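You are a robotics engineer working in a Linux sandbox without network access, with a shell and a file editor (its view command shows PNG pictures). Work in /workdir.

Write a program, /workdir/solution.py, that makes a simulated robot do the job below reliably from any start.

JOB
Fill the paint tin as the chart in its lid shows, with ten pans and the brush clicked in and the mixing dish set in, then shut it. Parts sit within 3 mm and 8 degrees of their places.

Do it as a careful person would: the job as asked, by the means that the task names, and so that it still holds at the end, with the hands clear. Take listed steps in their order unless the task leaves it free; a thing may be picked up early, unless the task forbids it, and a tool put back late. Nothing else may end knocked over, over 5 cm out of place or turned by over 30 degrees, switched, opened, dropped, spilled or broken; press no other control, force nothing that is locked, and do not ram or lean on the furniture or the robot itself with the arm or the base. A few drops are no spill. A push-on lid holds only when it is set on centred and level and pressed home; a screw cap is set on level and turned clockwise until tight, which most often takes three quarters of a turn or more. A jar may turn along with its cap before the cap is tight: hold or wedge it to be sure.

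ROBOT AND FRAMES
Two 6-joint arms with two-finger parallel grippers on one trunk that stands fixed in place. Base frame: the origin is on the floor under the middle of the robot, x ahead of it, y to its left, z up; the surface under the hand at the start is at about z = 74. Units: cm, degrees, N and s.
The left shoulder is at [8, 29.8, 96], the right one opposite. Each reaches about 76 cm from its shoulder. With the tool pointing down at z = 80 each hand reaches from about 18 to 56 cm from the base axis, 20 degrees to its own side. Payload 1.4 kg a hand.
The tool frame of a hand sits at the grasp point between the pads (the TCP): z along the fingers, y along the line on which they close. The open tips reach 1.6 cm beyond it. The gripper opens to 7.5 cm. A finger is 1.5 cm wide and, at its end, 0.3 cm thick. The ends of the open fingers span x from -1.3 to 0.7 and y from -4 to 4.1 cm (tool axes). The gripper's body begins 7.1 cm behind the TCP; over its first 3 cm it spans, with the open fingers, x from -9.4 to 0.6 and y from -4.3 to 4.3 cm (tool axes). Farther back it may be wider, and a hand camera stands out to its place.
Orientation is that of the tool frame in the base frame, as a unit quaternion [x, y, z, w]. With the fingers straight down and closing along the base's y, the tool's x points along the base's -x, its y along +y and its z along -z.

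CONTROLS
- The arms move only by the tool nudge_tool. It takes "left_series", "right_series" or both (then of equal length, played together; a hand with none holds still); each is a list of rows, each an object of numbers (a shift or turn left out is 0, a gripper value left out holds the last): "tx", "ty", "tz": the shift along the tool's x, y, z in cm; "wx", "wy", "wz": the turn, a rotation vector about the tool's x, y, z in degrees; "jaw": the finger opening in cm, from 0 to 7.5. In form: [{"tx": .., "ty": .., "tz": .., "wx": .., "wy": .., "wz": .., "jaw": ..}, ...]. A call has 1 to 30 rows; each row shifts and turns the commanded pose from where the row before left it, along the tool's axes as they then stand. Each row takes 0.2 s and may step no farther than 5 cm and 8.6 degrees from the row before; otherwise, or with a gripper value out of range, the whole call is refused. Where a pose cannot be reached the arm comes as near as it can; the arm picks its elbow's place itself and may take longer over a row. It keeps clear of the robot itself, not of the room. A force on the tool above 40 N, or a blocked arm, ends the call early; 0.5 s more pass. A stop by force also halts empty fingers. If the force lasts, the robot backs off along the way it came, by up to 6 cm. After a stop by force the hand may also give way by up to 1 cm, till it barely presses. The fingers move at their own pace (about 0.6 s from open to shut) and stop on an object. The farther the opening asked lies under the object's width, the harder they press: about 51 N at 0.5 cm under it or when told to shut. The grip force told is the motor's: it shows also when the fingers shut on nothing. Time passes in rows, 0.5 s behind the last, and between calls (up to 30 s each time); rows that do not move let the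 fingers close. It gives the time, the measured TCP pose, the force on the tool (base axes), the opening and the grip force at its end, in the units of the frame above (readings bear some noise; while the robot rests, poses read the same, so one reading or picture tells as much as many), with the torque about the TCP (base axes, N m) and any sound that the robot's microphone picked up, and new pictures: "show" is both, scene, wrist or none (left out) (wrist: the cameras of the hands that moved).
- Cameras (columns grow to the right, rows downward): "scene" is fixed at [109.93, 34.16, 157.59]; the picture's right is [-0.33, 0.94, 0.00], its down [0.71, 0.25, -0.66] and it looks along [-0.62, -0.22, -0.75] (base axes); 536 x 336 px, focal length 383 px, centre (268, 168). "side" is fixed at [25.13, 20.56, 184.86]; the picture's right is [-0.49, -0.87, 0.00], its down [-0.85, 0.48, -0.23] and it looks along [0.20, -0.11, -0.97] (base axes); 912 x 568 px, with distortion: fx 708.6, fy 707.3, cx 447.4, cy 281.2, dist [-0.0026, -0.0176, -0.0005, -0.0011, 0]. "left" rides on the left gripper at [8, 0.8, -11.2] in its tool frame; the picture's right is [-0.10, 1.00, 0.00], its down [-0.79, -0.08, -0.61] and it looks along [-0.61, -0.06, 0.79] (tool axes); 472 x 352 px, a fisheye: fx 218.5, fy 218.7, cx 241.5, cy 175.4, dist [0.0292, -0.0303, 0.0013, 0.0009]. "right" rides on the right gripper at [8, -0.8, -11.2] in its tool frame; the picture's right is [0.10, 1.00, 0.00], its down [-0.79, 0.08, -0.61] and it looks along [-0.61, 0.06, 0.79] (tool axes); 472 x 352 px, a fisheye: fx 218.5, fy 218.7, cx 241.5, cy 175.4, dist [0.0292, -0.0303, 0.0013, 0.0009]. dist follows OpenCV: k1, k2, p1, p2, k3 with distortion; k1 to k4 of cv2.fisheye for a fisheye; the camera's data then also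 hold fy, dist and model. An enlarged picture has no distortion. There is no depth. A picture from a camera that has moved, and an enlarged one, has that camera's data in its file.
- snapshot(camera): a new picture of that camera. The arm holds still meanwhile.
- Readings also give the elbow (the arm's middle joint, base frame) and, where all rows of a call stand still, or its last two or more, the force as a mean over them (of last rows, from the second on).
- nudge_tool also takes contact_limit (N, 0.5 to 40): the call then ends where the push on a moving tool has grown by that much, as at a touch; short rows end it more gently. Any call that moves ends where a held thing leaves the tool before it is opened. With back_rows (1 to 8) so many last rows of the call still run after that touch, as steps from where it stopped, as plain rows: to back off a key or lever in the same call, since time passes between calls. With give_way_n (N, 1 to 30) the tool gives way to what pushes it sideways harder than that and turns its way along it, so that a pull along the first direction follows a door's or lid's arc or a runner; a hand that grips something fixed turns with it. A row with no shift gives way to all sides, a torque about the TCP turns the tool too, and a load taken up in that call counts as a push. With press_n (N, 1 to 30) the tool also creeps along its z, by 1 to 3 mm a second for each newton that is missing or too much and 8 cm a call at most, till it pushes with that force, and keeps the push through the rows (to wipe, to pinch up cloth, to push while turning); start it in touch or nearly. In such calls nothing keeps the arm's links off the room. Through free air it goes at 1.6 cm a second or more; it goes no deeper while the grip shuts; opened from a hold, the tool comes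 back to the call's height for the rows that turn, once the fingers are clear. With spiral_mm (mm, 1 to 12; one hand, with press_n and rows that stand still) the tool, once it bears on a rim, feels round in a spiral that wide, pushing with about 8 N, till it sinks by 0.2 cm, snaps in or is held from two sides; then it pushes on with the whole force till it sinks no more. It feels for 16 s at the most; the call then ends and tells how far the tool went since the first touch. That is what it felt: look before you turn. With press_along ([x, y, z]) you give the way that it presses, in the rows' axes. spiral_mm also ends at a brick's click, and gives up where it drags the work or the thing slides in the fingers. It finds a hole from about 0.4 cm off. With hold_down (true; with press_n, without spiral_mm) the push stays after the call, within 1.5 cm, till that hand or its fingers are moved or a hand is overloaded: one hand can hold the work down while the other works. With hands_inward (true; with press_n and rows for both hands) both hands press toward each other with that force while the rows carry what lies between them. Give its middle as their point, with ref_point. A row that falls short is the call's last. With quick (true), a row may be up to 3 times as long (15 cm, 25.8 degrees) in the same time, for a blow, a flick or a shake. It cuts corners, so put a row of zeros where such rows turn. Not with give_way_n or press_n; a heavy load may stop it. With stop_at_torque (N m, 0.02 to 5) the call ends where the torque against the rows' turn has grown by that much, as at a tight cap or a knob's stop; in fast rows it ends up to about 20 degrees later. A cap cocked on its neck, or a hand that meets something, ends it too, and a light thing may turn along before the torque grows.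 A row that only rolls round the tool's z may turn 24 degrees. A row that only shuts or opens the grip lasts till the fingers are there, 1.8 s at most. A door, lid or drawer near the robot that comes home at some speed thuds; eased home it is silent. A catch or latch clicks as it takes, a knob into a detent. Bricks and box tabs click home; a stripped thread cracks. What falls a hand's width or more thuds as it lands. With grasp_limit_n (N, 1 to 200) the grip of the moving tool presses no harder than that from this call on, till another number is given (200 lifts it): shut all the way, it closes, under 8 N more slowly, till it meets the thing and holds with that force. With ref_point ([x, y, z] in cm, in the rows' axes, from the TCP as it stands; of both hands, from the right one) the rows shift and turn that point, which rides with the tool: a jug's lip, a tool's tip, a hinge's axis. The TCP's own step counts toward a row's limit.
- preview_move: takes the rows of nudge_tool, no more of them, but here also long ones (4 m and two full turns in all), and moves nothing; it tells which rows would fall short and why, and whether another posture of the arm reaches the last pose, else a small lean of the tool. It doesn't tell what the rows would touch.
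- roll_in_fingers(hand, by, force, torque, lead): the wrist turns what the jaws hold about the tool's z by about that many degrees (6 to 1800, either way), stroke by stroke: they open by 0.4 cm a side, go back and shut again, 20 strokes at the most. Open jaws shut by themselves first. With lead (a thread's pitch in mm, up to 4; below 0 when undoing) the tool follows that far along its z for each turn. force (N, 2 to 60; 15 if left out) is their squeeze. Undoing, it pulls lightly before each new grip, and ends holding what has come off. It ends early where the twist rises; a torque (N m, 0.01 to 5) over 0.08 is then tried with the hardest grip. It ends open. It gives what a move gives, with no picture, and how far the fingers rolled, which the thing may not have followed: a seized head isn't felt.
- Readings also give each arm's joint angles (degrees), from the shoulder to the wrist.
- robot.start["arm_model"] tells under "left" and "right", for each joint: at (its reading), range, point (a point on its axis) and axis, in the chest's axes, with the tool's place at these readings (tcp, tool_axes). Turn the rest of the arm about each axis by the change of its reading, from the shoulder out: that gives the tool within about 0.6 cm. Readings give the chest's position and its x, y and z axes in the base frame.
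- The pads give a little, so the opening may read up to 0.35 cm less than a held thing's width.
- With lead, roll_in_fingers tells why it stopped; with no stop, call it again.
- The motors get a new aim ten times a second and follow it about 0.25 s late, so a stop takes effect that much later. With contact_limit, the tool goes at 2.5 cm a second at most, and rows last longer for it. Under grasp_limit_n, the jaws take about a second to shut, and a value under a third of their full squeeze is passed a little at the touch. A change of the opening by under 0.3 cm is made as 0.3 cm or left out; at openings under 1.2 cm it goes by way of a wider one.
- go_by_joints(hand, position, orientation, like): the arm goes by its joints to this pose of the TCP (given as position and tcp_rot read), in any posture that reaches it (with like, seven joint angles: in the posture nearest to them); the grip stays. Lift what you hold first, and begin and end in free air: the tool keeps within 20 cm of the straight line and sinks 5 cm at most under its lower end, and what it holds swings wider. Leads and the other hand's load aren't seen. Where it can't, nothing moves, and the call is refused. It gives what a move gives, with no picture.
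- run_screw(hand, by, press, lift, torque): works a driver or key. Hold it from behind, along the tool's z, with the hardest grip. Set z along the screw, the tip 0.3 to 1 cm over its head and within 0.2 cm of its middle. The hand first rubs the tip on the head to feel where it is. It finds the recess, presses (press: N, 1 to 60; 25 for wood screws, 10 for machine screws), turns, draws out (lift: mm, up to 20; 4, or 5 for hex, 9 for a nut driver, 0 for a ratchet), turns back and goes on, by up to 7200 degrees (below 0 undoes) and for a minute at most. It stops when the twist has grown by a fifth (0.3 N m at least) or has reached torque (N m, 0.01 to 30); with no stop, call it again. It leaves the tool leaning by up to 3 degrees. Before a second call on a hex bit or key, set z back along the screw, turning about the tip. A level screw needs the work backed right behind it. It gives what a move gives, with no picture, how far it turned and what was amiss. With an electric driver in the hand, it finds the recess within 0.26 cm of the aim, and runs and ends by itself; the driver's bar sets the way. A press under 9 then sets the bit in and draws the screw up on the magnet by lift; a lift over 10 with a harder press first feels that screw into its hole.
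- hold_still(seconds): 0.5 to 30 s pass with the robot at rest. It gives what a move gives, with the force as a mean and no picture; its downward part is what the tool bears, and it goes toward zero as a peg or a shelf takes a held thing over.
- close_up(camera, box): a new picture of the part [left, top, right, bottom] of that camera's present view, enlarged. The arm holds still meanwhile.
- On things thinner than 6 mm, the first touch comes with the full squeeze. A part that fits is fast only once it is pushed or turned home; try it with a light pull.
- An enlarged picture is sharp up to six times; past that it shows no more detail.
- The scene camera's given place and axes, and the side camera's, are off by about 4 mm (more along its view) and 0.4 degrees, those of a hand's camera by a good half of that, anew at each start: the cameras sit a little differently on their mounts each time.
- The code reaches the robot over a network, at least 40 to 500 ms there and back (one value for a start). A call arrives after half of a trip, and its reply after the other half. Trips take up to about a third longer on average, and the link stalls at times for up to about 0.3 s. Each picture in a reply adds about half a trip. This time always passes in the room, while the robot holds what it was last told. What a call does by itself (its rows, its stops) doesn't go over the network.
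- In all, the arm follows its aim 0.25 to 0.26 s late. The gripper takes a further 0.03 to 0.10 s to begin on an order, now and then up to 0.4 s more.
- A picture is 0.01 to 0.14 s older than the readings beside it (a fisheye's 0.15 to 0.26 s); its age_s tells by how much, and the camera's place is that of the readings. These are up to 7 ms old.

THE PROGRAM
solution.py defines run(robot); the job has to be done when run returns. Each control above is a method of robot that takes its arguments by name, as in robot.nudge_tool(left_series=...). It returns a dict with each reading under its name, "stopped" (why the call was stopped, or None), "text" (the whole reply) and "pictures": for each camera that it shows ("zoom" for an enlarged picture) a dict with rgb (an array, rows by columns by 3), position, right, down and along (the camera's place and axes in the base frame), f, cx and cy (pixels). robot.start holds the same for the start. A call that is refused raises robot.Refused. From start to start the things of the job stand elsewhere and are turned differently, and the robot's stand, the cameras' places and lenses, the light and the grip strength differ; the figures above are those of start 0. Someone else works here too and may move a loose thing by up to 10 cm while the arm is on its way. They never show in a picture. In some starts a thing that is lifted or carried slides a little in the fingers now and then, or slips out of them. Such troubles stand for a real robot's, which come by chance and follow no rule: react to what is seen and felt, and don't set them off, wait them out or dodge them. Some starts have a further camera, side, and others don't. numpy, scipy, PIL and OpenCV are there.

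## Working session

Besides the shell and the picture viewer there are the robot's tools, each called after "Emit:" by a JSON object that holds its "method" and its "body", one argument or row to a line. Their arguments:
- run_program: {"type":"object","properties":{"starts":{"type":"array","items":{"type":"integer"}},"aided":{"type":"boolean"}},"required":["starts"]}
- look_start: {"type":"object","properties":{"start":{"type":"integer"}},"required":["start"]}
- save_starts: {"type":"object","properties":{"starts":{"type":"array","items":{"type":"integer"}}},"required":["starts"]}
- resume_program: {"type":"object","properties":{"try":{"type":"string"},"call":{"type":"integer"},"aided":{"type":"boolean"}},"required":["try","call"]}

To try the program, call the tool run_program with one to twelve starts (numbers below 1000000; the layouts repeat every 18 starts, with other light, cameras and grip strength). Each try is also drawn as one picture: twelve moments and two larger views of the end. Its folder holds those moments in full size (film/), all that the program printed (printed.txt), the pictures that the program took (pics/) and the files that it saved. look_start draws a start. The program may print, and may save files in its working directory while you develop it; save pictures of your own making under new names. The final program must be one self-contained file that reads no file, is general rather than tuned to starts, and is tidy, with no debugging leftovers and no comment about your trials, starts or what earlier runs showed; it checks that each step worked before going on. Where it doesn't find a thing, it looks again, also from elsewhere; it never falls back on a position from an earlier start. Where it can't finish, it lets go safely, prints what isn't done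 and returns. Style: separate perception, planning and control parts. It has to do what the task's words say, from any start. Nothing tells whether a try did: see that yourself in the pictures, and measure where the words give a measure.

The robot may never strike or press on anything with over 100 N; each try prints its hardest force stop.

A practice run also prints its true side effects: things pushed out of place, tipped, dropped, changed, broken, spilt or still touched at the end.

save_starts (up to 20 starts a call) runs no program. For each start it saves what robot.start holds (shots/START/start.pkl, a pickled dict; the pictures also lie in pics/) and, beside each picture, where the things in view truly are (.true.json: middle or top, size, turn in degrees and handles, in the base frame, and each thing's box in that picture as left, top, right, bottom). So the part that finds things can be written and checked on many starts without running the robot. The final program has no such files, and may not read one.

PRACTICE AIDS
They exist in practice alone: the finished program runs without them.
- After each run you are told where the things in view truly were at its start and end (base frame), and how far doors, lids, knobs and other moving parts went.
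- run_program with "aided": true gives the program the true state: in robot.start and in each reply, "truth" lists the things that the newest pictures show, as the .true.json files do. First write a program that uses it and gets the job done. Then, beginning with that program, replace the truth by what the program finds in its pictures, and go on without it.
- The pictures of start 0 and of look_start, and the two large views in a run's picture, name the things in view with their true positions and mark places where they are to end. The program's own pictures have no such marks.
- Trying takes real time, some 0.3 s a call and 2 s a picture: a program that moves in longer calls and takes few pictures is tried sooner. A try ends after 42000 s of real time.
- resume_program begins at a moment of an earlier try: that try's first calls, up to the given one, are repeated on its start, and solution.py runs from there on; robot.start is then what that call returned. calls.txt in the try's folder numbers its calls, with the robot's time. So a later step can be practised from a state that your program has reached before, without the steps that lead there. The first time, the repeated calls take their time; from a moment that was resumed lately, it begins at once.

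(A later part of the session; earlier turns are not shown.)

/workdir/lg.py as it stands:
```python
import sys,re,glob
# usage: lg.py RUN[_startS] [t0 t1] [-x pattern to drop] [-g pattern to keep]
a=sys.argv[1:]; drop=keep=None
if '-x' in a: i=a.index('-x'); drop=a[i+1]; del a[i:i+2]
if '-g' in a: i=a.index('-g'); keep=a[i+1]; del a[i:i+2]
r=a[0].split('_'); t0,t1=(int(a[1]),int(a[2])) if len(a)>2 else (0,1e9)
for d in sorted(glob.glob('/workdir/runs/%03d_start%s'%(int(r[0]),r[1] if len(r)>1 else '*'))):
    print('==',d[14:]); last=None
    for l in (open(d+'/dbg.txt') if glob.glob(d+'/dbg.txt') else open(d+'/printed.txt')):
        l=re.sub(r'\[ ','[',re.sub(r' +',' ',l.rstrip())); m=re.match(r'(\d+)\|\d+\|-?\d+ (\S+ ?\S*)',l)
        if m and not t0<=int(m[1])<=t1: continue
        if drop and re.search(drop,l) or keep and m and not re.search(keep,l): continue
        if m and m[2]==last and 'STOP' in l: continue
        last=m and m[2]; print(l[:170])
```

```bash
cd /workdir && cat src/m_arm.py src/n_hand.py src/x2.py
```

```text
# =============================================================================
# Control: one arm
# =============================================================================

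ROW_SHIFT, ROW_TURN, CALL_ROWS = 4.5, 8.0, 30

# Per joint: how far friction keeps it from its aim (degrees) and its stiffness (N cm a degree).
PLAY = np.array([0.4, 1.15, 0.65, 0.8, 0.8, 0.6])
STIFFNESS = np.array([140.0, 140.0, 140.0, 17.5, 17.5, 17.5])
SHOULDER = np.eye(6)[1]


def line_between(a, b, shift_step, turn_step=ROW_TURN):
    """Poses from a (left out) to b, on a straight line."""
    run, swing = b[:3, 3] - a[:3, 3], turn_vector(a[:3, :3].T @ b[:3, :3])
    count = max(1, int(np.ceil(max(length(run) / shift_step, length(swing) / turn_step))))
    return [pose(a[:3, :3] @ turn(swing * t), a[:3, 3] + run * t)
            for t in np.arange(1, count + 1) / count]


class Arm:
    """Moves one arm through absolute poses and keeps its newest readings.

    clicked tells whether a click was heard during its moves since that flag was last cleared.
    """

    def __init__(self, robot, side):
        self.robot, self.side = robot, side
        self.kin = Kinematics(robot.start, side)
        self.clicked = False
        self._note(robot.start)
        self.command = self.tool.copy()
        self.lag, self.landings = np.zeros(6), 0

    def _note(self, reply):
        side = self.side
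        self.reply = reply
        self.tool = pose(Rotation.from_quat(reply[side + "_tcp_rot"]).as_matrix(), reply[side + "_position"])
        self.jaw, self.squeeze = reply[side + "_grip_width"], reply[side + "_gripper_force"]
        self.force = np.array(reply[side + "_contact_force"])
        self.clicked |= any(line.startswith("heard") and ("snap" in line or "click" in line)
                            for line in reply.get("text", "").splitlines())

    @property
    def joints(self):
        return self.kin.solve(self.tool)

    def play(self, poses, jaw=None, **options):
        """Command the poses, a row each. False if the robot stopped early."""
        rows, last = [], self.command
        for target in poses:
            for m in line_between(last, target, ROW_SHIFT):
                row = dict(zip(("tx", "ty", "tz", "wx", "wy", "wz"), map(float, step_between(last, m))))
                rows.append(row if jaw is None else {**row, "jaw": float(jaw)})
                last = m
        for first in range(0, len(rows), CALL_ROWS):
            series = {self.side + "_series": rows[first:first + CALL_ROWS]}
            self._note(self.robot.nudge_tool(**series, **options))
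            if self.reply["stopped"] or "out of reach" in self.reply["text"]:
                self.command = self.tool.copy()
                return False
        self.command = last
        return True

    def play_joints(self, path, **options):
        path = np.clip(path, self.kin.low + 0.5, self.kin.high - 0.5)
        return self.play([self.kin.forward(joints) for joints in path], **options)

    def glide(self, target, step=3.5, **options):
        return self.play(line_between(self.command, target, step) + [target], **options)

    def grip(self, jaw, **options):
        return self.play([self.command], jaw=jaw, **options)

    def route(self, target, fence):
        """Poses through free air to a target: by the joints, at evenly changing height, round fence and plate."""
        ends = np.array([self.command, target])
        start, end = self.kin.solve(ends)
        count = int(np.ceil(max(length(ends[1, :3, 3] - ends[0, :3, 3]) / 3.2, np.abs(end - start).max() / 6.5, 1)))
        path = []
        for t in np.arange(1, count) / count:
            tool = self.kin.forward(start + t * (end - start))
            tool[2, 3] = ends[:, 2, 3] @ [1 - t, t]
            if fence is not None:
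                excess = beyond_fence(fence, tool) - beyond_fence(fence, ends).max()
                tool[:3, 3] -= fence[0] * np.clip(excess, 0.0, 10.0 * np.sin(np.pi * t))
            outward = unit((tool[:3, 3] - self.kin.shoulder) * [1, 1, 0])
            wanted = min(3.5, self.kin.clearance(ends).min() + 8.0 * np.sin(np.pi * t))
            options = np.array([pose(position=outward * away) @ tool for away in np.arange(0.0, 15.0, 0.5)])
            path.append(options[np.argmax(self.kin.clearance(options) >= wanted)])
        return path + [target] * 2

    def travel(self, target, fence=None, **options):
        """Go through free air to a pose; after a stop, go on from a little higher and nearer."""
        for _ in range(3):
            arrived = self.play(self.route(target, fence), **options)
            if arrived or not self.reply["stopped"]:
                break
            inward = unit((self.kin.shoulder - self.tool[:3, 3]) * [1, 1, 0])
            self.glide(pose(position=2.0 * (UP + inward)) @ self.tool, step=1.0)
        self.resync()
        return arrived

    def resync(self):
        """Name the commanded pose outright, so that the rows' rounding does not add up."""
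        try:
            self._note(self.robot.go_by_joints(
                hand=self.side, position=self.command[:3, 3].tolist(),
                orientation=Rotation.from_matrix(self.command[:3, :3]).as_quat().tolist(),
                like=np.insert(self.kin.solve(self.command), 2, 0.0).tolist()))
            stopped = self.reply["stopped"]
        except self.robot.Refused:
            stopped = True
        if stopped:
            self.command = self.tool.copy()
        self.landings = min(self.landings, 1)

    def land(self, target, rise, **options):
        """Come down onto a pose so that each joint arrives from one side, its friction made up for."""
        if not self.kin.reaches(target):
            return False
        goal = self.kin.solve(target)
        jacobian = self.kin.jacobian(goal)
        way = np.array([1.0, -1.0, -1.0, 1.0, -np.sign(jacobian[:, 0] @ jacobian[:, 4]) or 1.0, 1.0])
        lead = way * (2 * PLAY + [0.5, 1, 1, 1.5, 1.2, 1.5])
        lead[1] = rise / jacobian[2, 1] - 2 * PLAY[1]
        end = goal - way * PLAY + self.lag
        haste = np.array([3, 1, 3, 1.5, 3, 3])
        path = [end + lead * [0, 1, 0, 0, 0, 0]] * 2 + [end + lead] * 3
        path += [end + lead * np.clip(1 - t * haste, 0, 1) for t in (1 / 3, 2 / 3, 1, 1)]
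        arrived = self.play_joints(path, **options)
        miss = self.joints - goal
        if arrived and np.abs(miss).max() < 2.5:
            self.landings += 1
            self.lag = np.clip(self.lag - miss / min(self.landings, 5), -2.0, 2.0)
        return arrived

    def swung(self, joints, drop):
        """The joints after the shoulder alone has lowered the tool by so much."""
        joints = np.array(joints)
        joints[1] += drop / -self.kin.jacobian(joints)[2, 1]
        return joints

    def aim(self, target, height, **options):
        """Hover at a height from which the shoulder alone would lower the tool to a pose."""
        return self.land(self.kin.forward(self.swung(self.kin.solve(target), -height)), 1.2, **options)

    def sunk_to(self, target):
        """Where the tool would be if the shoulder alone lowered it to the height of a pose."""
        joints = self.joints
        for _ in range(2):
            joints = self.swung(joints, (self.kin.forward(joints) - target)[2, 3])
        return self.kin.forward(joints)

    def sink(self, drop, pace=0.5):
        """Lower the tool, or raise it, by the shoulder alone, while friction holds the other joints."""
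        end = self.swung(self.joints, drop) + self.lag + SHOULDER * PLAY * np.sign(drop)
        run = SHOULDER * (self.kin.solve(self.command) - end)
        return self.play_joints([end + run * t for t in np.linspace(1, 0, int(abs(drop) / pace) + 3)[1:]] + [end])

    def feel_down(self, most):
        """Lower the tool until it rests on something; the farther out, the longer the steps have to be."""
        top, step = self.tool[2, 3], max(1.0, -1.5 * self.kin.jacobian(self.joints)[2, 1])
        while top - self.tool[2, 3] < most:
            height = self.tool[2, 3]
            if not self.sink(step) or height - self.tool[2, 3] < 0.35:
                return True
        return False

    def press(self, direction, point, forces):
        """Push with a point that is in touch, a row for each force, bending each joint by its share."""
        joints = self.joints
        give = np.degrees(self.kin.jacobian(joints, point).T @ direction) / STIFFNESS
        return self.play_joints([joints + self.lag + SHOULDER * PLAY + give * force for force in forces])

    def relax(self):
        """Stop pushing, without moving."""
        return self.play_joints([self.joints + self.lag] * 2)

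    def rise(self, height):
        """Lift the tool straight up from where it is."""
        start = self.kin.forward(self.joints + self.lag)
        path = self.kin.solve([shift(z=z) @ start for z in np.linspace(0, height, int(height / 1.3) + 2)[1:]])
        if not self.play_joints(np.vstack([path, path[-1]]) - SHOULDER * PLAY):
            self.glide(shift(z=height) @ self.tool)
            self.resync()

    def follow(self, poses, **options):
        """Go along a smooth path, each joint aimed ahead by as much as friction holds it back."""
        path = self.kin.solve([self.tool] + list(poses))
        ahead = PLAY * np.tanh(np.gradient(path, axis=0) / 0.15)
        return self.play_joints((path + ahead + self.lag)[1:], **options)
# =============================================================================
# Control: an arm with its camera and fingers
# =============================================================================

FULL_GRIP = 200


class Hand(Arm):
    """An arm that also takes pictures, each placed where the arm's readings put its camera."""

    def __init__(self, robot, side):
        super().__init__(robot, side)
        self.lens = View(robot.start["pictures"][side])
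        self.given_mount = self.mount = inverse(self.tool) @ self.lens.pose
        self.outward = 1.0 if side == "left" else -1.0
        self.partner, self.parked = None, False

    def station(self, azimuth, radius, height, tilt):
        """A pose in the air in front of the shoulder; the azimuth counts away from the other arm."""
        azimuth *= self.outward
        place = self.kin.shoulder + radius * turn([0, 0, azimuth])[:, 0]
        return pose(hand_turn(azimuth, tilt), [*place[:2], height])

    def park(self, fence=None):
        if not self.parked:
            self.parked = self.travel(self.station(38, 24, 100, 0), fence)

    def go(self, target, fence=None, **options):
        """Travel to a pose, once the other arm is out of the way."""
        self.partner.park(fence)
        self.parked = False
        return self.travel(target, fence, **options)

    @property
    def holding(self):
        return self.jaw > 0.5 and self.squeeze > 3.0

    def let_go(self, room):
        """Stop pushing, open the fingers by so much and draw them up."""
        self.relax()
        self.grip(min(self.jaw + room, 7.5))
        self.sink(-1.2)
        self.rise(HOVER - 1.2)

    def free(self):
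        """Put down what the fingers still hold, and lift them clear."""
        if not self.parked:
            if self.holding:
                self.feel_down(30.0)
            self.let_go(1.4)
            self.grip(7.5, grasp_limit_n=FULL_GRIP)

    def _view(self, picture):
        view = View(picture)
        self.tool = view.pose @ inverse(self.given_mount)
        view.pose = self.tool @ self.mount
        cover_hand(view, self.tool, self.jaw, 0.12)
        cover_box(view, self.kin.plate * [1, -1, 1] - [PLATE_DEPTH, 0, PLATE_THICKNESS], self.kin.plate)
        dbg('view', view)
        return view

    def look(self):
        return self._view(self.robot.snapshot(camera=self.side)["pictures"][self.side])

    def zoom(self, point, half):
        """An enlarged picture of what lies within half (cm) of a point."""
        lens = self.lens
        lens.pose = self.tool @ self.mount
        reach = np.clip(half * lens.focal[0] / length(point - lens.position), 8, lens.size.min() / 2 - 1)
        middle = np.clip(lens.project(point), reach, lens.size - reach)
        box = [int(round(v)) for v in (*(middle - reach), *(middle + reach))]
        return self._view(self.robot.close_up(camera=self.side, box=box)["pictures"]["zoom"])

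    def calibrate(self):
        """Find the camera's place on the hand from a picture of the fingers."""
        for azimuth, height in ((15, 96), (0, 90), (30, 92), (-15, 94)):
            self.go(self.station(azimuth, 26, height, 0), jaw=3.4)
            self.play([self.command] * 2, show="wrist")
            self.given_mount = self.mount = inverse(self.tool) @ View(self.reply["pictures"][self.side]).pose
            view = self.zoom(apply(self.tool, [0, 0, 0.5]), 3.6)
            fit = fit_fingers(view, self.tool, self.jaw)
            dbg('fingers', fit.share, step_between(self.tool, fit.pose)[:3])
            if fit.share > 0.68:
                self.mount = inverse(fit.pose) @ view.pose
                return


def make_hands(robot):
    left, right = Hand(robot, "left"), Hand(robot, "right")
    left.partner, right.partner = right, left
    right.park()
    return left, right


def nearest_hand(hands, place):
    return min(hands, key=lambda hand: length(place - hand.kin.shoulder))
import pickle,sys,traceback
np.set_printoptions(precision=2, suppress=True, linewidth=250, legacy='1.25')
LOG=[]; CLOCK=[0]; OUT=open('dbg.txt','w')
def _f(a):
    if isinstance(a,(float,np.floating)): return '%.2f'%a
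    if isinstance(a,(list,tuple)): return '('+' '.join(_f(x) for x in a)+')'
    return str(a)
def dbg(tag,*a):
    if tag=='view':
        v=a[0]; LOG.append(dict(view={k:b for k,b in v.__dict__.items() if k not in('rgb','whiteness','cover')},png=cv2.imencode('.jpg',v.rgb,[1,97,cv2.IMWRITE_JPEG_SAMPLING_FACTOR,cv2.IMWRITE_JPEG_SAMPLING_FACTOR_444])[1],cover=cv2.imencode('.png',v.cover)[1],notes=[])); return
    if tag=='data':
        LOG[-1].update(a[0]); return
    line=tag+' '+' '.join(_f(x) for x in a); print('%d|%d|%d'%(CLOCK[0],CALLS[0],len(LOG)-1),line,file=OUT,flush=True)
    if LOG: LOG[-1]['notes'].append(line)
CALLS=[0]; LAST=[None]
class _Spy:
    def __init__(s,r): s.r=r; s.start=r.start; s.Refused=r.Refused; s.truth={t['name']:t for t in r.start.get('truth',[])}
    def __getattr__(s,n):
        def f(**k):
            r=LAST[0]=getattr(s.r,n)(**k); CALLS[0]+=1; CLOCK[0]=r.get('clock',CLOCK[0])
            for t in r.get('truth',[]): s.truth[t['name']]=t
            if r.get('stopped') or 'out of reach' in r.get('text',''): h='left' if 'left' in str(r.get('stopped') or k) else 'right'; dbg('STOP',n,str(r.get('stopped'))[:70],[l[:110] for l in r['text'].splitlines() if 'reach' in l],np.round(r[h+'_joint angles']),r[h+'_contact_force'])
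            for l in r.get('text','').splitlines():
                if l.startswith('heard'): dbg(l)
            return r
        return f
_run=run
def run(robot):
    global SPY
    SPY=_Spy(robot)
    try: _run(SPY)
    finally: pickle.dump(LOG,open('log.pkl','wb'))

def LIDNOW(hand):
    r=SPY.r.nudge_tool(**{hand.side+'_series':[{}]},show='scene'); T={t['name']:t for t in r.get('truth',[])}
    return round(180-T.get('paint tin lid',{}).get('now',999),1),[T.get('paint tin',{}).get(k) for k in('centre','yaw','tilt')]

def TRUE(hand,scene,held):
    r=SPY.r.nudge_tool(**{hand.side+'_series':[{}]},show='both'); T={**SPY.truth,**{t['name']:t for t in r.get('truth',[])}}
    t=T['paint tin']; m=pose(turn([0,0,t['yaw']]),np.array(t['centre'])-[0,0,.6])
    b=[v for k,v in T.items() if held.name in k.split()[:1]+[{'pocket':'brush','mixing':'dish'}.get(k.split()[0])] and 'rest' not in k][0]
    e=inverse(scene.tin)@hand.tool@held.pose
    return 'true',apply(inverse(m),b['centre']),wrap(b['yaw']-t['yaw'],180),b['tilt'],t['tilt'],'est',e[:3,3],round(wrap(heading(e[:3,1 if held.name=='brush' else 0]),180),1),round(np.degrees(e[2,1]),1),'held',held.position
```

```bash
cd /workdir && cat src/i_grasp.py src/j_lid.py
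```

```text
# =============================================================================
# Planning: how to take a part, and where to put it down on the way
# =============================================================================

HOVER = 5.0
TILTS = (-26, -18, -10, -3, 4, 11, 18, 25, 32, 38)
FAR_TILTS = (43, 48, 52)
DETOUR_COST = 7.0
LEAFLET_SLOPE = 0.27

# Outer points of the gripper's body, its camera and the wrist, in the tool's frame.
HAND_POINTS = np.array([[x, y, -7.1] for x in (-9.4, 0.6) for y in (-4.3, 4.3)]
                       + [[10.4, y, -12.0] for y in (-2.5, 2.5)]
                       + [[12.5, 0.0, -16.6], [-9.0, -4.0, -17.0], [-9.0, 4.0, -17.0]])


def unlikeness(tool, tools):
    """About the angle, in radians, by which each of many poses is turned from a given one."""
    return np.sqrt(np.maximum(3.0 - np.sum(tool[:3, :3] * tools[..., :3, :3], axis=(-1, -2)), 0.0))


def beyond_fence(fence, tools):
    """How far the hand reaches into the space where the leaflet may stand."""
    if fence is None:
        return np.zeros(np.shape(tools)[:-2])
    points = carried(tools, HAND_POINTS)
    return np.maximum((points @ fence[0] - fence[1] - LEAFLET_SLOPE * (points[..., 2] - TABLE_Z)).max(-1), 0.0)


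def finger_points(opening, ups=(0.0, 0.5, 1.0, 1.6)):
    return np.array([[x, side * (opening / 2 + y), TIP_Z - up] for up in ups for side in (-1, 1)
                     for x in (-0.6 - 0.75 * up, 0.6) for y in (0.0, 0.28 + 0.18 * up)])


def grasp_tool(tilt, lean, opening, depth):
    """The tool round the origin, closing along y, with its lowest corner a depth below."""
    level = pose(hand_turn(0, tilt)) @ shift(0.1 - np.clip(tilt / 70, -0.5, 0.55), 0, -TIP_Z)
    lowest = apply(spin(x=lean) @ level, finger_points(opening, (0.0,)))[:, 2].min()
    return spin(x=lean) @ shift(z=-(depth + lowest) / np.cos(np.radians(lean))) @ level


class Grasp:
    """A way to take a part. tool is in the part's frame; lying has z up and y across the fingers."""

    def __init__(self, lying, width, depth, tilt, lean=0.0, twist=0.0, fits_seat=False):
        self.lying, self.width, self.tilt, self.lean, self.fits_seat = lying, width, tilt, lean, fits_seat
        twisted = np.radians(abs(twist))
        self.opening = width / np.cos(twisted) + 1.3 * np.tan(twisted) + (1.7 if width > 1.5 else 0.9)
        self.tool = lying @ spin(z=twist) @ grasp_tool(tilt, lean, self.opening, depth)
        self.cost = ((tilt - 6) / 24) ** 2 + (lean / 9) ** 2 + (twist / 20) ** 2

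    def miss(self, part, tool):
        """How far a tool is from this grasp, as a share of what may be allowed."""
        error = (tool[:3, 3] - (part.pose @ self.tool)[:3, 3]) @ (part.pose @ self.lying)[:3, :3]
        return float(np.max(np.abs(error) / [0.25, 0.45 if self.width > 1.5 else 0.2, 0.12]))


def grasps_of(part):
    """All the ways to take a part as it lies."""
    if part.name == "brush":
        return [Grasp(shift(y=-0.9) @ spin(z=yaw) @ shift(y=lean / 200), 0.9, 0.36, tilt, lean, fits_seat=True)
                for yaw in (-90, 90) for tilt in TILTS[1:-2] for lean in range(-32, 33, 4)]
    axis = int(np.argmax(np.abs(part.pose[2, :3])))
    up = np.eye(3)[axis] * np.sign(part.pose[2, axis])
    grasps = []
    for across, sign in itertools.product({0, 1, 2} - {axis}, (-1, 1)):
        closing, width = np.eye(3)[across] * sign, 2 * part.half[across]
        if width > 6.0:
            continue
        lying = pose(np.column_stack([np.cross(closing, up), closing, up]))
        if up[2] > 0 and across == (part.name != "dish"):
            grasps += [Grasp(lying, width, part.half[2] - 0.46, tilt, fits_seat=True) for tilt in TILTS]
        grasps += [Grasp(lying, width, 0.25 if axis == 2 else 0.0, tilt, lean, twist) for tilt in TILTS + FAR_TILTS
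                   for lean in (-8, 0, 8) for twist in (-40, -20, 0, 20, 40)]
    return grasps


def pose_cost(kin, tools, fence=None):
    """The cost of bringing the tool down to each of these poses."""
    return ((kin.strain(tools) + kin.strain(shift(z=HOVER) @ tools)) / 2
            + (beyond_fence(fence, tools) / 2.0) ** 2)


def take_costs(kin, scene, part, grasps):
    tools = part.pose @ np.array([grasp.tool for grasp in grasps])
    fingers = carried(tools, np.array([finger_points(grasp.opening) for grasp in grasps]))
    ground = part.corners[:, 2].min()
    costs = pose_cost(kin, tools, scene.fence) + [grasp.cost for grasp in grasps]
    costs += (np.maximum(ground + 0.05 - fingers[..., 2].min(-1), 0.0) / 0.07) ** 2
    costs += (np.maximum(ground + 2.5 - carried(tools, HAND_POINTS)[..., 2].min(-1), 0.0) / 0.5) ** 2
    for box in scene.obstacles(part):
        costs += (np.maximum(0.5 - box.distance(fingers).min(-1), 0.0) / 0.13) ** 2
    for failed in scene.failures:
        if part.apart(failed[:3, 3]) < 3.5:
            costs += np.maximum(2.5 - 4.0 * unlikeness(failed, tools), 0.0)
    return costs


def roll_of(tool):
    """How far a tool, given in the brush's frame, leans round the brush."""
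    return np.degrees(np.arctan2(-tool[0, 2], -tool[2, 2]))


def in_fingers(part, tool):
    """The part in the tool's frame, once the fingers have closed on it."""
    held = inverse(tool) @ part.pose
    held[1, 3] = 0.0
    return part.at(held @ spin(y=roll_of(inverse(held))) if part.name == "brush" else held)


def seat_choices(name, seat, tool):
    """The poses in the tin that count as seated for a part held by this tool (in its frame)."""
    if name == "brush":
        return [(seat @ spin(y=lean - roll_of(tool)), (lean / 7) ** 2) for lean in (0, -7, 7, -14, 14)]
    return [(seat, 0.0), (seat @ spin(z=180), 0.0)]


def plan_seat(kin, scene, name, tool):
    """The cost and the pose in the tin of the best way to seat a part held by this tool."""
    seats, costs = zip(*seat_choices(name, scene.seats[name], tool))
    costs = pose_cost(kin, scene.tin @ np.array(seats) @ tool) + costs
    return costs.min(), seats[int(costs.argmin())]


def seat_costs(kin, scene, name, grasps):
    return np.array([plan_seat(kin, scene, name, grasp.tool)[0] + ((grasp.tilt - 5) / 24) ** 2
                     if grasp.fits_seat and name in scene.seats else np.inf for grasp in grasps])


def seating_grasps(name):
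    return [grasp for grasp in grasps_of(Part(name, shift())) if grasp.fits_seat and not grasp.lean]


def seating_cost(kins, scene, name):
    """How hard a part's seat is to reach for the arm that reaches it best."""
    return min(seat_costs(kin, scene, name, seating_grasps(name)).min() for kin in kins)


def filling_cost(kins, scene):
    """How hard the empty seats are to reach, where the tin stands."""
    return 4.0 * max(seating_cost(kins, scene, name) for name in scene.seats if name not in scene.seated)


def righting_tilts(grasp):
    """The tilts at which a toppled pan, taken by this grasp, falls toward upright when set down."""
    paint = grasp.lying[2, :3]
    if paint[2] < -0.5:
        return [tilt for tilt in TILTS + FAR_TILTS[:2] if abs(tilt - grasp.tilt) >= 70]
    return [tilt for tilt in TILTS if (tilt - grasp.tilt) * paint[0] >= 44]


def plan_grasp(kin, scene, part, near=None):
    """The cost of the best grasp of a part, the grasp, and whether it leads straight to the seat.

    Of grasps that are about as good, one turned like the tool pose near is chosen.
    """
    grasps = grasps_of(part)
    if not part.upright:
        grasps = [grasp for grasp in grasps if righting_tilts(grasp)] or grasps
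    onward = seat_costs(kin, scene, part.name, grasps)
    costs = take_costs(kin, scene, part, grasps) + np.minimum(onward, DETOUR_COST)
    if near is not None:
        costs += unlikeness(near, part.pose @ np.array([grasp.tool for grasp in grasps]))
    best = int(np.argmin(costs))
    return costs[best], grasps[best], bool(onward[best] < DETOUR_COST)


def righting_holds(grasp):
    """The tool's possible poses, in the frame of a pan lying flat, when it puts a toppled pan down."""
    if not righting_tilts(grasp):
        return [inverse(grasp.lying) @ grasp.tool]
    across = spin(z=90 * (grasp.width < 2.5))
    return [across @ grasp_tool(tilt, 0, grasp.width, -0.3) for tilt in righting_tilts(grasp)]


def free_places(scene):
    """Places among the parts that nothing known is near."""
    normal, far = scene.fence
    along = np.cross(UP, normal)
    middle = scene.tin[:3, 3] @ along
    places = np.array([normal * (far - back) + along * (middle + side) + LYING_Z * UP
                       for back in np.arange(6.0, 36.0, 2.5) for side in np.arange(-30.0, 30.1, 2.5)])
    clear = np.array([not scene.on_tin(place, 5.5) for place in places])
    for part in scene.loose:
        clear &= part.distance(places) > (4.0 if part.name == "blank" else 5.0)
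    return places[clear]


def plan_set_downs(kin, kins, scene, name, holds):
    """Tool poses, best first, that put a part down where one of the arms can take it to its seat.

    holds lists the tool's possible poses in the frame of the part lying upright.
    """
    places = free_places(scene)
    lies = np.array([pose(turn([0, 0, yaw]), place) for place in places for yaw in range(0, 360, 15)])
    grasps = seating_grasps(name)
    onward = np.full(len(lies), 30.0)
    for other in kins:
        for grasp, cost in zip(grasps, seat_costs(other, scene, name, grasps)):
            if cost < DETOUR_COST:
                onward = np.minimum(onward, cost + grasp.cost + pose_cost(other, lies @ grasp.tool, scene.fence))
    back = scene.fence[1] - lies[:, :3, 3] @ scene.fence[0]
    onward += ((back - 16.0) / 10.0) ** 2 + np.linalg.norm((lies - scene.tin)[:, :2, 3], axis=1) / 40.0
    costs = np.array([onward + pose_cost(kin, lies @ hold, scene.fence) for hold in holds])
    plans = []
    while len(plans) < 8 and np.isfinite(costs).any():
        hold, lie = np.unravel_index(np.argmin(costs), costs.shape)
        plans.append((lies[lie], holds[hold]))
        costs[:, np.linalg.norm((lies - lies[lie])[:, :2, 3], axis=1) < 3.0] = np.inf
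    return plans


def within_reach(kin, scene, part):
    """The part; or, if it seems to lie just beyond reach, the part drawn a little nearer."""
    if part.apart(kin.shoulder) < 60.0 or np.isfinite(plan_grasp(kin, scene, part)[0]):
        return part
    return part.at(pose(position=3.0 * unit((kin.shoulder - part.position) * [1, 1, 0])) @ part.pose)
# =============================================================================
# Planning: how to swing the lid over, and how to press with the fingertips
# =============================================================================

SIDE_WALL, FAR_WALL = 8.75, 17.55
SWING_COST = 9.0


class Swing:
    """A way to stand the lid up by a wall. Over the last degrees the wall may pivot in the fingers."""

    def __init__(self, hold, tilt, pivot, end):
        self.pivot = pivot
        self.angles = np.linspace(0, end, 21)
        tilts = tilt + np.maximum(self.angles - (end - pivot), 0.0)
        self.firm = int(np.sum(tilts == tilt))
        self.pinches = hold @ np.array([grasp_tool(t, 0, 0.3, 0.0) for t in tilts])
        self.poses = np.array([lid_frame(angle) for angle in self.angles]) @ self.pinches
        self.cost = (tilt / 35) ** 2 + (pivot / 22) ** 2 + ((100 - end) / 6) ** 2


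@functools.cache
def all_swings():
    swings = []
    for end in (90, 100):
        for x, y in itertools.product((-SIDE_WALL, SIDE_WALL), (11.0, 13.5)):
            swings += [Swing(shift(x, y, LID_FLOOR) @ spin(z=-90), tilt, pivot, end)
                       for tilt in (5, 15, 25, 35, 45) for pivot in range(0, 81 - tilt, 10)]
            swings += [Swing(shift(x, y, LID_FLOOR) @ spin(z=90), tilt, 0, end) for tilt in range(-35, 6, 10)]
        swings += [Swing(shift(x, FAR_WALL, LID_FLOOR) @ spin(z=yaw), tilt, 0, end)
                   for x in (-4.5, 0.0, 4.5) for yaw in (0, 180) for tilt in range(-25, 46, 10)]
    return [swing for swing in swings if carried(swing.poses, HAND_POINTS)[..., 2].min() > 2.0]


def plan_swing(kins, scene):
    """The cost of the best way to stand the lid up, the arm's index and the swing."""
    swings = all_swings()
    tools = scene.tin @ np.array([swing.poses for swing in swings])
    costs = np.array([kin.strain(tools).max(-1) + pose_cost(kin, tools[:, 0])
                      + (np.abs(np.diff(kin.solve(tools), axis=1)).max((1, 2)) / 12) ** 4 for kin in kins])
    costs += (beyond_fence(scene.fence, tools).max(-1) / 2.0) ** 2 + [swing.cost for swing in swings]
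    corners = carried(scene.tin @ lid_frame(15.0), np.array([[x, FAR_WALL, 0.0] for x in (-SIDE_WALL, 0.0, SIDE_WALL)]))
    costs += 3.0 * max(2.5 - kins[0].off_plate(corners).min(), 0.0) ** 2
    for failed in scene.failures:
        near = np.linalg.norm(tools[:, 0, :3, 3] - failed[:3, 3], axis=1) < 2.0
        costs += near * np.maximum(4.0 - 6.0 * unlikeness(failed, tools[:, 0]), 0.0)
    index, best = np.unravel_index(np.argmin(costs), costs.shape)
    return costs[index, best], index, swings[best]


def push_path(x):
    """Where the fingertips go, in the tin's frame, to push the standing lid over from behind."""
    arc = [apply(lid_frame(angle), [x, 15.0, -0.35]) for angle in range(90, 173, 9)]
    return np.array([[x, y, z] for y, z in ((10.0, 16.5), (14.0, 15.0), (14.0, 10.4), (11.0, 10.4))] + arc)


def plan_poke(kins, scene, paths):
    """The arm's index and the tool's poses that best lead the shut fingertips along one of the paths.

    A path lists points in the tin's frame; so are the poses given.
    """
    yaws, tilts = np.array(list(itertools.product(range(0, 360, 15), range(-24, 43, 6)))).T
    holds = np.array([spin(z=yaw) @ grasp_tool(tilt, 0, 0.0, 0.0) for yaw, tilt in zip(yaws, tilts)])
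    poses = np.array([[shift(*point) for point in path] for path in paths])[:, None] @ holds[:, None]
    tools = scene.tin @ poses
    costs = np.array([(kin.strain(tools) + (kin.solve(tools)[..., 5] / 70) ** 2).mean(-1) for kin in kins])
    costs += (beyond_fence(scene.fence, tools).max(-1) / 2.0) ** 2 + (tilts / 14) ** 2
    index, path, hold = np.unravel_index(np.argmin(costs), costs.shape)
    return index, poses[path, hold]


def footprint(tin):
    """Points all over the open tin."""
    return apply(tin @ shift(y=TIN_HALF[1]), face_points(TIN_HALF[0], 2 * TIN_HALF[1], 0.0))


def crowding(scene, tin):
    """A cost for what lies in the way of the tin, if it is drawn to this pose."""
    points = np.concatenate([footprint(m) for m in line_between(scene.tin, tin, 1.5)])
    things = [(part.position, 2.2 + part.half[1]) for part in scene.loose if part.name != "blank"]
    things += [] if scene.rest is None else [(scene.rest, 6.5)]
    cost = sum(max(room - np.linalg.norm((points - place)[:, :2], axis=1).min(), 0.0) for place, room in things)
    before, after = (scene.fence[1] - footprint(m) @ scene.fence[0] for m in (scene.tin, tin))
    return 12.0 * (cost + max(after.max() - max(before.max(), 42.0), 0.0) + max(min(before.min(), 2.0) - after.min(), 0.0))


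def plan_drag(kins, scene, judge):
    """How to draw the tin to where judge(scene) gives a lower cost; None if there is no such way.

    Gives the arm's index, the tool's pose on a wall in the tin's frame, and the tin's new pose.
    """
    holds = [shift(x, y, z) @ spin(z=yaw) for x in (-4.5, 4.5) for yaw in (0, 180)
             for y, z in ((-5.75, 0.55), (FAR_WALL, LID_FLOOR))]
    holds += [shift(x, 12.0, LID_FLOOR) @ spin(z=yaw) for x in (-SIDE_WALL, SIDE_WALL) for yaw in (-90, 90)]
    pinches = np.array([hold @ grasp_tool(tilt, 0, 0.3, 0.0) for hold in holds for tilt in TILTS])
    effort = np.tile(np.square(TILTS) / 600.0, len(holds)) + 2.0 * (pinches[:, 1, 3] > 5.9)
    middle = pose(position=apply(scene.tin, [0, 5.9, 0]))
    best, plan = judge(scene), None
    for x, y, yaw in itertools.product((0, -4.5, 4.5, -9, 9), (0, -4.5, 4.5, -9, 9), (0, -28, 28, -56, 56)):
        goal = shift(x, y) @ middle @ spin(z=yaw) @ inverse(middle) @ scene.tin
        tools = np.array([scene.tin] + line_between(scene.tin, goal, 5.0, 20.0))[:, None] @ pinches
        costs = np.array([pose_cost(kin, tools, scene.fence).max(0) for kin in kins]) + effort
        cost = costs.min() + crowding(scene, goal) + (x * x + y * y) / 10.0 + yaw * yaw / 300.0
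        if cost < best:
            cost += judge(scene.with_tin(goal))
            index, pinch = np.unravel_index(np.argmin(costs), costs.shape)
            if cost < best and (x or y or yaw):
                best, plan = cost, (index, pinches[pinch], goal)
    return plan
```

```bash
cd /workdir && cat t55.py | head -50; ls runs | tail -20; python3 lg.py 039_8 -g 'sunk|DONE|PART' | head -80
```

```text
import glob,re,collections
rows=[]
for d in sorted(glob.glob('runs/03[129]_*')+glob.glob('runs/04*')):
    try: L=[re.sub(r'^\S+ ','',l).split() for l in open(d+'/dbg.txt') if l.strip()]
    except: continue
    name=None
    for i,w in enumerate(L):
        if not w: continue
        if w[0]=='PART': name=w[1]
        if w[0]=='sunk' and name not in('brush','dish'):
            a,h=float(w[1]),float(w[2]); out='retry'; poked=False
            for u in L[i+1:]:
                if not u: continue
                if u[0] in('sunk','line','PART'): break
                if u[0]=='poke': poked=True
                if u[0]=='DONE': out=('poke' if poked else 'ok') if u[3]=='True' else 'FAIL'; break
            rows.append((a,h,out,d[5:]))
print(collections.Counter(r[2] for r in rows))
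for o in('poke','FAIL','retry'):
    print(o,' '.join('%.2f/%.2f%s'%(a,h,'*'*(d=='040_start7')) for a,h,oo,d in sorted(rows,key=lambda r:r[1]) if oo==o))
import numpy as np
A=np.array([r[:2] for r in rows if r[2]=='ok']); print('ok',np.percentile(A,[5,25,50,75,95,100],axis=0).T)
035_start3
035_start4
035_start5
036_start1
036_start4
036_start5
036_start8
037_start1
037_start4
037_start5
037_start8
038_start26
038_start8
039_start1
039_start8
040_start10
040_start11
040_start6
040_start7
040_start9
== 039_start8
67|66|35 PART orange 0 orange [71.82 -9.44 75.06]
123|96|39 PART orange 1 orange [53.52 -9.59 75.51]
164|123|49 sunk 0.07 0.09 [-4.7 -3.9 2.1] False
205|149|53 DONE orange True True
205|149|53 PART red 0 red [58.64 35.67 76.86]
256|179|62 sunk 0.03 0.17 [-1.5 0.7 3.5] False
267|188|64 DONE red True True
267|188|64 PART yellow 0 yellow [54.63 25.15 76.07]
324|223|79 sunk 0.06 0.17 [-2.9 1.7 1.8] False
337|233|81 DONE yellow True True
337|233|81 PART pink 0 pink [47.98 -14.56 75.35]
383|260|90 sunk 0.05 0.16 [-3.1 -4.5 1.6] False
396|270|92 DONE pink True True
396|270|92 PART purple 0 purple [52.34 43.19 76.01]
435|294|101 sunk 0.56 1.06 [-5. 2.3 7.1] False
445|303|106 sunk 0.48 1.11 [-4.9 2.1 7.8] False
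468|321|115 sunk 0.62 1.12 [-4.5 2.2 7.2] False
477|330|120 sunk 0.53 1.12 [-5.3 3.4 7.2] False
489|342|127 sunk 0.60 1.12 [-3.3 2.5 7.6] False
507|358|136 sunk 0.61 1.12 [-4.7 3.3 7.1] False
527|373|143 sunk 0.54 1.12 [-4.4 2.7 7. ] False
555|391|146 PART purple 1 purple [55.71 25.07 75.5 ]
594|418|157 sunk 0.06 0.18 [-3. 2.1 3.1] False
606|428|159 DONE purple True True
606|428|159 PART teal 0 teal [58.12 -22.76 74.95]
646|452|168 sunk 0.06 0.20 [-9.6 -6.4 1.6] False
660|463|170 DONE teal True True
660|463|170 PART green 0 green [46.99 37.13 75.78]
688|482|177 PART green 1 green [45.28 36.35 75.71]
758|528|188 PART green 2 green [55.75 27.44 75.28]
796|552|197 sunk 0.06 0.19 [-6.9 4.2 1.1] False
833|578|202 DONE green True True
833|578|202 PART blue 0 blue [49.32 -24.86 75.03]
873|603|211 sunk 0.04 0.12 [1.3 0.6 2.5] False
887|614|213 DONE blue True True
887|614|213 PART brown 0 brown [65.03 -25.26 74.98]
934|640|217 PART brown 1 brown [50.86 -5.74 75.43]
987|672|228 sunk 0.13 0.21 [-3.6 1.4 3. ] False
1000|682|230 DONE brown True True
1000|682|230 PART black 0 black [65.4 33.65 76.27]
1058|716|243 sunk 0.05 0.18 [-4.5 1. 3.2] False
1070|726|245 DONE black True True
1106|774|285 PART dish 0 dish [72.28 22.23 76.82]
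1165|806|290 PART dish 1 dish [56. 21.58 75.52]
1198|827|299 sunk 0.03 0.07 [-3.8 0.5 1.2] False
1205|834|301 DONE dish True False
1205|834|301 PART brush 0 brush [69.98 35.67 77.5 ]
1287|883|315 sunk 0.16 0.11 [-6.7 3.2 3.7] False
1307|898|322 sunk 0.03 0.12 [-2.3 2.1 2.9] False
1317|906|324 DONE brush True True
```

```bash
cd /workdir && python3 sm.py 040_7; python3 lg.py 040_7 -g 'sunk|DONE|PART|seated|SEARCH|poke|CHECK|FILLED' | cut -c1-150 | head -170
```

```text
040_start7 | [410 MISSING (dish) ([1.   0.09 0.  ] 73.93)] yel@613 .D.sp red@1119 .D.s pin@1202 .s pur@1325 .D.s blu@1407 .s tea@1496 .s gre@1754 .ssssspBpBpB! gre@2366 .sssssssD.sspBpBp bro@2482 .s bla@2652 .sspBpBpB! bru@3771 .ssss [3776 CHECK (brown)] [3784 CHECK (brown)] [3789 CHECK (brown)] [4474 FILLED (orange is not in its place black is not in its place] dis@5268 .s? [5882 CHECK (brown)] [5891 CHECK (brown)] [5895 CHECK (brown)] [5895 FILLED (orange is not in its place black is not in its place] ora@5958 .s [6054 CHECK (brown orange)] [6063 CHECK (brown orange)] [6068 CHECK (brown orange)] [6665 FILLED (black is not in its place dish is not in its place) ] | Not done: black is not in its place; dish is not in its place; the lid is left open.
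== 040_start7
410|356|239 PART yellow 0 yellow [54.24 46.42 73.25]
505|408|250 PART yellow 1 yellow [53.9 36.92 74.87]
564|440|261 sunk 0.16 0.16 [-2.2 1.7 3.3] False
580|451|263 seated yellow (1.00 [0.06 -0.01 0.1 0.68 -1.27 0.19])
599|459|265 poke 0.21
613|467|265 DONE yellow True True
613|467|265 PART orange 0 orange [56.47 6.39 74.62]
629|477|269 PART orange 1 orange [58.93 -5.25 73.09]
646|488|274 PART orange 2 orange [56.18 6.77 75.28]
730|542|287 PART orange 3 orange [54.03 35.15 74.92]
769|581|318 SEARCH orange 0
803|611|342 PART orange 4 orange [59.75 -6.57 73.01]
848|656|377 SEARCH orange 1
871|664|379 PART orange 5 orange [53.85 35.67 74.96]
907|703|410 SEARCH orange 2
954|739|432 PART orange 6 blank [26.14 -53.92 75.12]
972|748|435 PART orange 7 blank [48.54 35.38 75.14]
993|760|438 PART orange 8 blank [71.12 43.78 75.25]
999|764|440 PART orange 9 blank [42.27 -53.47 75.35]
1013|773|443 PART red 0 red [68.44 30.8 73.29]
1061|800|447 PART red 1 red [47.47 22.12 74.73]
1106|825|456 sunk 0.06 0.09 [-3.4 1.7 3.2] False
1119|835|458 seated red (0.80 [0.1 -0.03 0.08 -0.24 -2.59 0.42])
1119|835|458 DONE red True True
1119|835|458 PART pink 0 pink [47.71 -15.51 74.03]
1190|874|473 sunk 0.07 0.16 [-0.8 -1.9 2.9] False
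1202|883|475 seated pink (1.00 [-0.13 0.02 0.07 -0.09 0.54 -0.48])
1202|883|475 DONE pink True True
1202|883|475 PART purple 0 purple [61.48 13.61 73.73]
1251|910|479 PART purple 1 purple [55.92 15.63 74.75]
1312|948|498 sunk 0.03 0.03 [-2.4 2.2 2.6] False
1325|958|500 seated purple (0.80 [0.09 -0.02 0.08 0.06 -3.49 -0.92])
1325|958|500 DONE purple True True
1325|958|500 PART blue 0 blue [43.52 -9.6 75.44]
1394|999|518 sunk 0.04 0.11 [-3.1 -2.4 2.4] False
1407|1009|520 seated blue (1.00 [-0.03 -0.02 0.09 0.18 0.05 0.03])
1407|1009|520 DONE blue True True
1407|1009|520 PART teal 0 teal [55. -10.42 75.3 ]
1482|1057|541 sunk 0.04 0.11 [-0.8 -1.1 3.5] False
1496|1067|543 seated teal (1.00 [-0.04 -0.03 0.08 -0.08 -0.06 0.22])
1496|1067|543 DONE teal True True
1496|1067|543 PART green 0 green [54.66 22.76 74.19]
1555|1098|554 sunk 0.21 0.12 [-3. 2.1 3.5] False
1603|1130|571 sunk 0.18 0.11 [-2.9 1.7 3. ] False
1619|1142|578 sunk 0.17 0.06 [-2.6 1.3 2.6] False
1635|1154|585 sunk 0.18 0.07 [-1.2 0.9 3.4] False
1667|1175|596 sunk 0.16 0.07 [-5. 2.9 3.8] False
1682|1186|598 seated green (0.68 [0.25 0.18 0.08 3.52 -2.46 3.97])
1691|1191|600 poke 0.22
1714|1206|602 poke 0.24
1737|1221|604 poke 0.22
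1754|1231|604 DONE green True False
1790|1277|644 SEARCH green 0
1856|1338|697 SEARCH green 1
1934|1390|731 PART green 1 green [46.16 3.77 76.32]
1996|1421|743 sunk 0.18 0.02 [0. 0.3 3.3] False
2019|1437|752 sunk 0.22 0.03 [-1.1 1.2 3.6] False
2046|1455|761 sunk 0.23 0.03 [-1.8 1.2 3.1] False
2068|1471|770 sunk 0.25 0.06 [-3.9 2.1 1.5] False
2088|1486|779 sunk 0.24 0.02 [-2.9 0.9 3.6] False
2106|1499|786 sunk 0.23 0.07 [-2.6 0.5 3.2] False
2128|1515|795 sunk 0.21 0.08 [-3.3 2.4 2.7] False
2156|1533|798 PART green 2 green [55.54 20.23 75.07]
2237|1578|817 sunk 0.18 0.13 [-3.5 2.3 3.1] False
2279|1606|832 sunk 0.12 0.15 [-6. 4.3 2.5] False
2294|1617|834 seated green (1.00 [0.01 0.25 0.07 6.81 -1.67 0.26])
2302|1622|836 poke 0.10
2325|1637|838 poke 0.09
2348|1652|840 poke 0.34
2352|1654|841 poke 0.05
2366|1662|841 DONE green True True
2366|1662|841 PART brown 0 brown [58.28 -6.38 75.22]
2468|1718|860 sunk 0.03 0.13 [-3.5 -3.3 2.1] False
2482|1728|862 seated brown (1.00 [-0.04 -0.02 0.11 0.03 -0.06 0.44])
2482|1728|862 DONE brown True True
2482|1728|862 PART black 0 black [39.9 38.79 74.16]
2534|1757|873 sunk 0.21 0.15 [-5. 2.6 2.5] False
2564|1776|882 sunk 0.15 0.06 [-4.8 2.9 2.3] False
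2579|1787|884 seated black (0.72 [0.08 0.19 0.08 3.09 -3.59 2.93])
2588|1792|886 poke 0.16
2612|1808|888 poke 0.01
2635|1823|890 poke 0.12
2652|1833|890 DONE black True False
2689|1880|931 SEARCH black 0
2752|1939|982 SEARCH black 1
2864|2024|1047 SEARCH black 2
2919|2061|1070 PART black 1 blank [33.41 20.28 75.37]
2931|2069|1074 PART black 2 blank [33.38 -2.71 75.02]
2951|2080|1078 PART black 3 blank [73.13 33.44 75.28]
2962|2086|1080 PART black 4 blank [48.61 35.73 75.23]
2975|2093|1083 PART black 5 blank [73.84 40.06 75.02]
2979|2097|1085 PART black 6 blank [48.36 -25.35 75.08]
2995|2105|1087 PART black 7 blank [18.37 -33.9 75.26]
3006|2112|1090 PART black 8 blank [32.99 -53.1 75.43]
3025|2136|1108 PART black 9 blank [23.63 -49.41 75.7 ]
3050|2157|1123 SEARCH dish 0
3103|2218|1174 SEARCH dish 1
3103|2218|1174 SEARCH dish 2
3155|2254|1196 SEARCH dish 3
3357|2448|1356 SEARCH dish 4
3607|2694|1566 PART brush 0 brush [61.88 42.15 75.03]
3688|2733|1579 sunk 0.25 0.12 [-3.8 2.2 4.8] False
3715|2750|1588 sunk 0.30 0.13 [-2.9 1.6 4.3] False
3743|2769|1599 sunk 0.21 0.12 [-4.9 3. 4.6] False
3764|2784|1608 sunk 0.11 0.12 [-2.3 2.6 5.2] True
3771|2790|1610 seated brush (0.91 [0.11 -0.01 0.08 1.19 -0. -0.87])
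3771|2790|1610 DONE brush True True
3776|2794|1612 seated blue (0.93 [0.01 -0.04 0.08 -0.31 -1.83 -0.19])
3776|2795|1613 seated brown None
3776|2796|1614 seated brush (0.93 [0.1 -0.17 0.08 0.14 -0. 0.05])
3776|2797|1615 seated green (0.83 [0.03 0.02 0.08 -0.14 -3.31 -0.7 ])
3776|2798|1616 seated pink (0.80 [0.05 0.07 0.08 0.22 -4.04 -0.55])
3776|2799|1617 seated purple (0.75 [0.05 0.08 0.08 0.09 -6.02 -0.88])
3776|2800|1618 seated red (0.85 [0.06 0.04 0.08 0.19 -3.02 -0.08])
3776|2801|1619 seated teal (0.87 [0.02 -0.01 0.08 -0.08 -2.63 0.14])
3776|2802|1620 seated yellow (0.90 [0.06 0. 0.08 -0.03 -1.68 -0. ])
3776|2802|1620 CHECK (brown)
3784|2806|1622 seated brown None
3784|2806|1622 CHECK (brown)
3789|2810|1624 seated brown None
3789|2810|1624 CHECK (brown)
3789|2810|1624 SEARCH brown 0
3840|2869|1675 SEARCH brown 1
3965|2949|1724 SEARCH brown 2
4008|2984|1745 SEARCH brown 3
4218|3189|1916 SEARCH brown 4
4474|3435|2126 FILLED (orange is not in its place black is not in its place dish is not in its place) (brown)
4474|3435|2126 PART orange 0 blank [71.59 45.39 75.47]
4494|3441|2128 PART orange 1 blank [32.52 -47.63 75.22]
4507|3450|2131 PART orange 2 blank [26.08 -53.93 75.06]
4521|3457|2134 PART orange 3 blank [20.38 -53.01 75.4 ]
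4530|3464|2137 PART orange 4 blank [25.19 -6.99 75.38]
4540|3471|2140 PART orange 5 blank [19.92 -33.19 75.3 ]
4556|3480|2143 PART orange 6 blank [33.03 -53.12 75.39]
4566|3487|2146 PART orange 7 blank [74.2 40.15 75.41]
4575|3493|2148 PART orange 8 blank [33.42 20.16 75.27]
4592|3502|2152 PART orange 9 blank [52.8 -75.43 75.12]
4608|3511|2155 PART black 0 blank [27.06 -1.86 75.42]
4628|3522|2159 PART black 1 blank [72.28 33.5 74.93]
4640|3537|2170 PART black 2 blank [74.01 39.65 75.34]
4666|3559|2186 PART black 3 blank [73.91 33.5 75.26]
4672|3570|2195 SEARCH black 3
4865|3764|2355 PART black 4 blank [72.46 40.37 75.11]
4883|3770|2357 PART black 5 blank [19.92 -33.14 75.27]
4890|3774|2359 SEARCH black 4
5124|4015|2566 PART black 6 blank [27.1 -1.9 75.39]
5156|4026|2570 PART black 7 blank [27.91 -34.8 75.61]
5175|4035|2573 PART black 8 blank [18.41 -33.99 75.36]
5186|4041|2575 PART black 9 blank [26.1 -53.88 75.13]
5204|4050|2578 PART dish 0 dish [47.25 36.29 75.09]
5259|4089|2594 sunk 0.11 0.06 [-5.1 1.3 2.4] False
5268|4096|2596 seated dish None
5268|4096|2596 DONE dish False False
5311|4146|2640 SEARCH dish 0
5375|4206|2692 SEARCH dish 1
5375|4206|2692 SEARCH dish 2
5425|4238|2710 SEARCH dish 3
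5616|4432|2870 SEARCH dish 4
5882|4684|3082 seated blue (0.83 [0.16 0.03 0.08 -0.39 -3.18 -0.33])
5882|4685|3083 seated brown None
5882|4686|3084 seated brush (0.83 [0.05 -0.07 0.08 0.65 -0. 0.05])
5882|4687|3085 seated green (0.82 [0.14 0.08 0.08 -0.09 -4.17 -0.73])
5882|4688|3086 seated pink (0.80 [0.16 0.12 0.08 0.25 -4.35 -0.64])
5882|4689|3087 seated purple (0.75 [0.14 0.14 0.08 -0. -5.75 -0.96])
5882|4690|3088 seated red (0.80 [0.18 0.1 0.08 0.26 -4.24 -0.15])
5882|4691|3089 seated teal (0.83 [0.14 0.06 0.08 -0.11 -3.18 -0.08])
5882|4692|3090 seated yellow (0.80 [0.21 0.07 0.08 0.19 -3.41 -0.29])
5882|4692|3090 CHECK (brown)
5891|4696|3092 seated brown None
```

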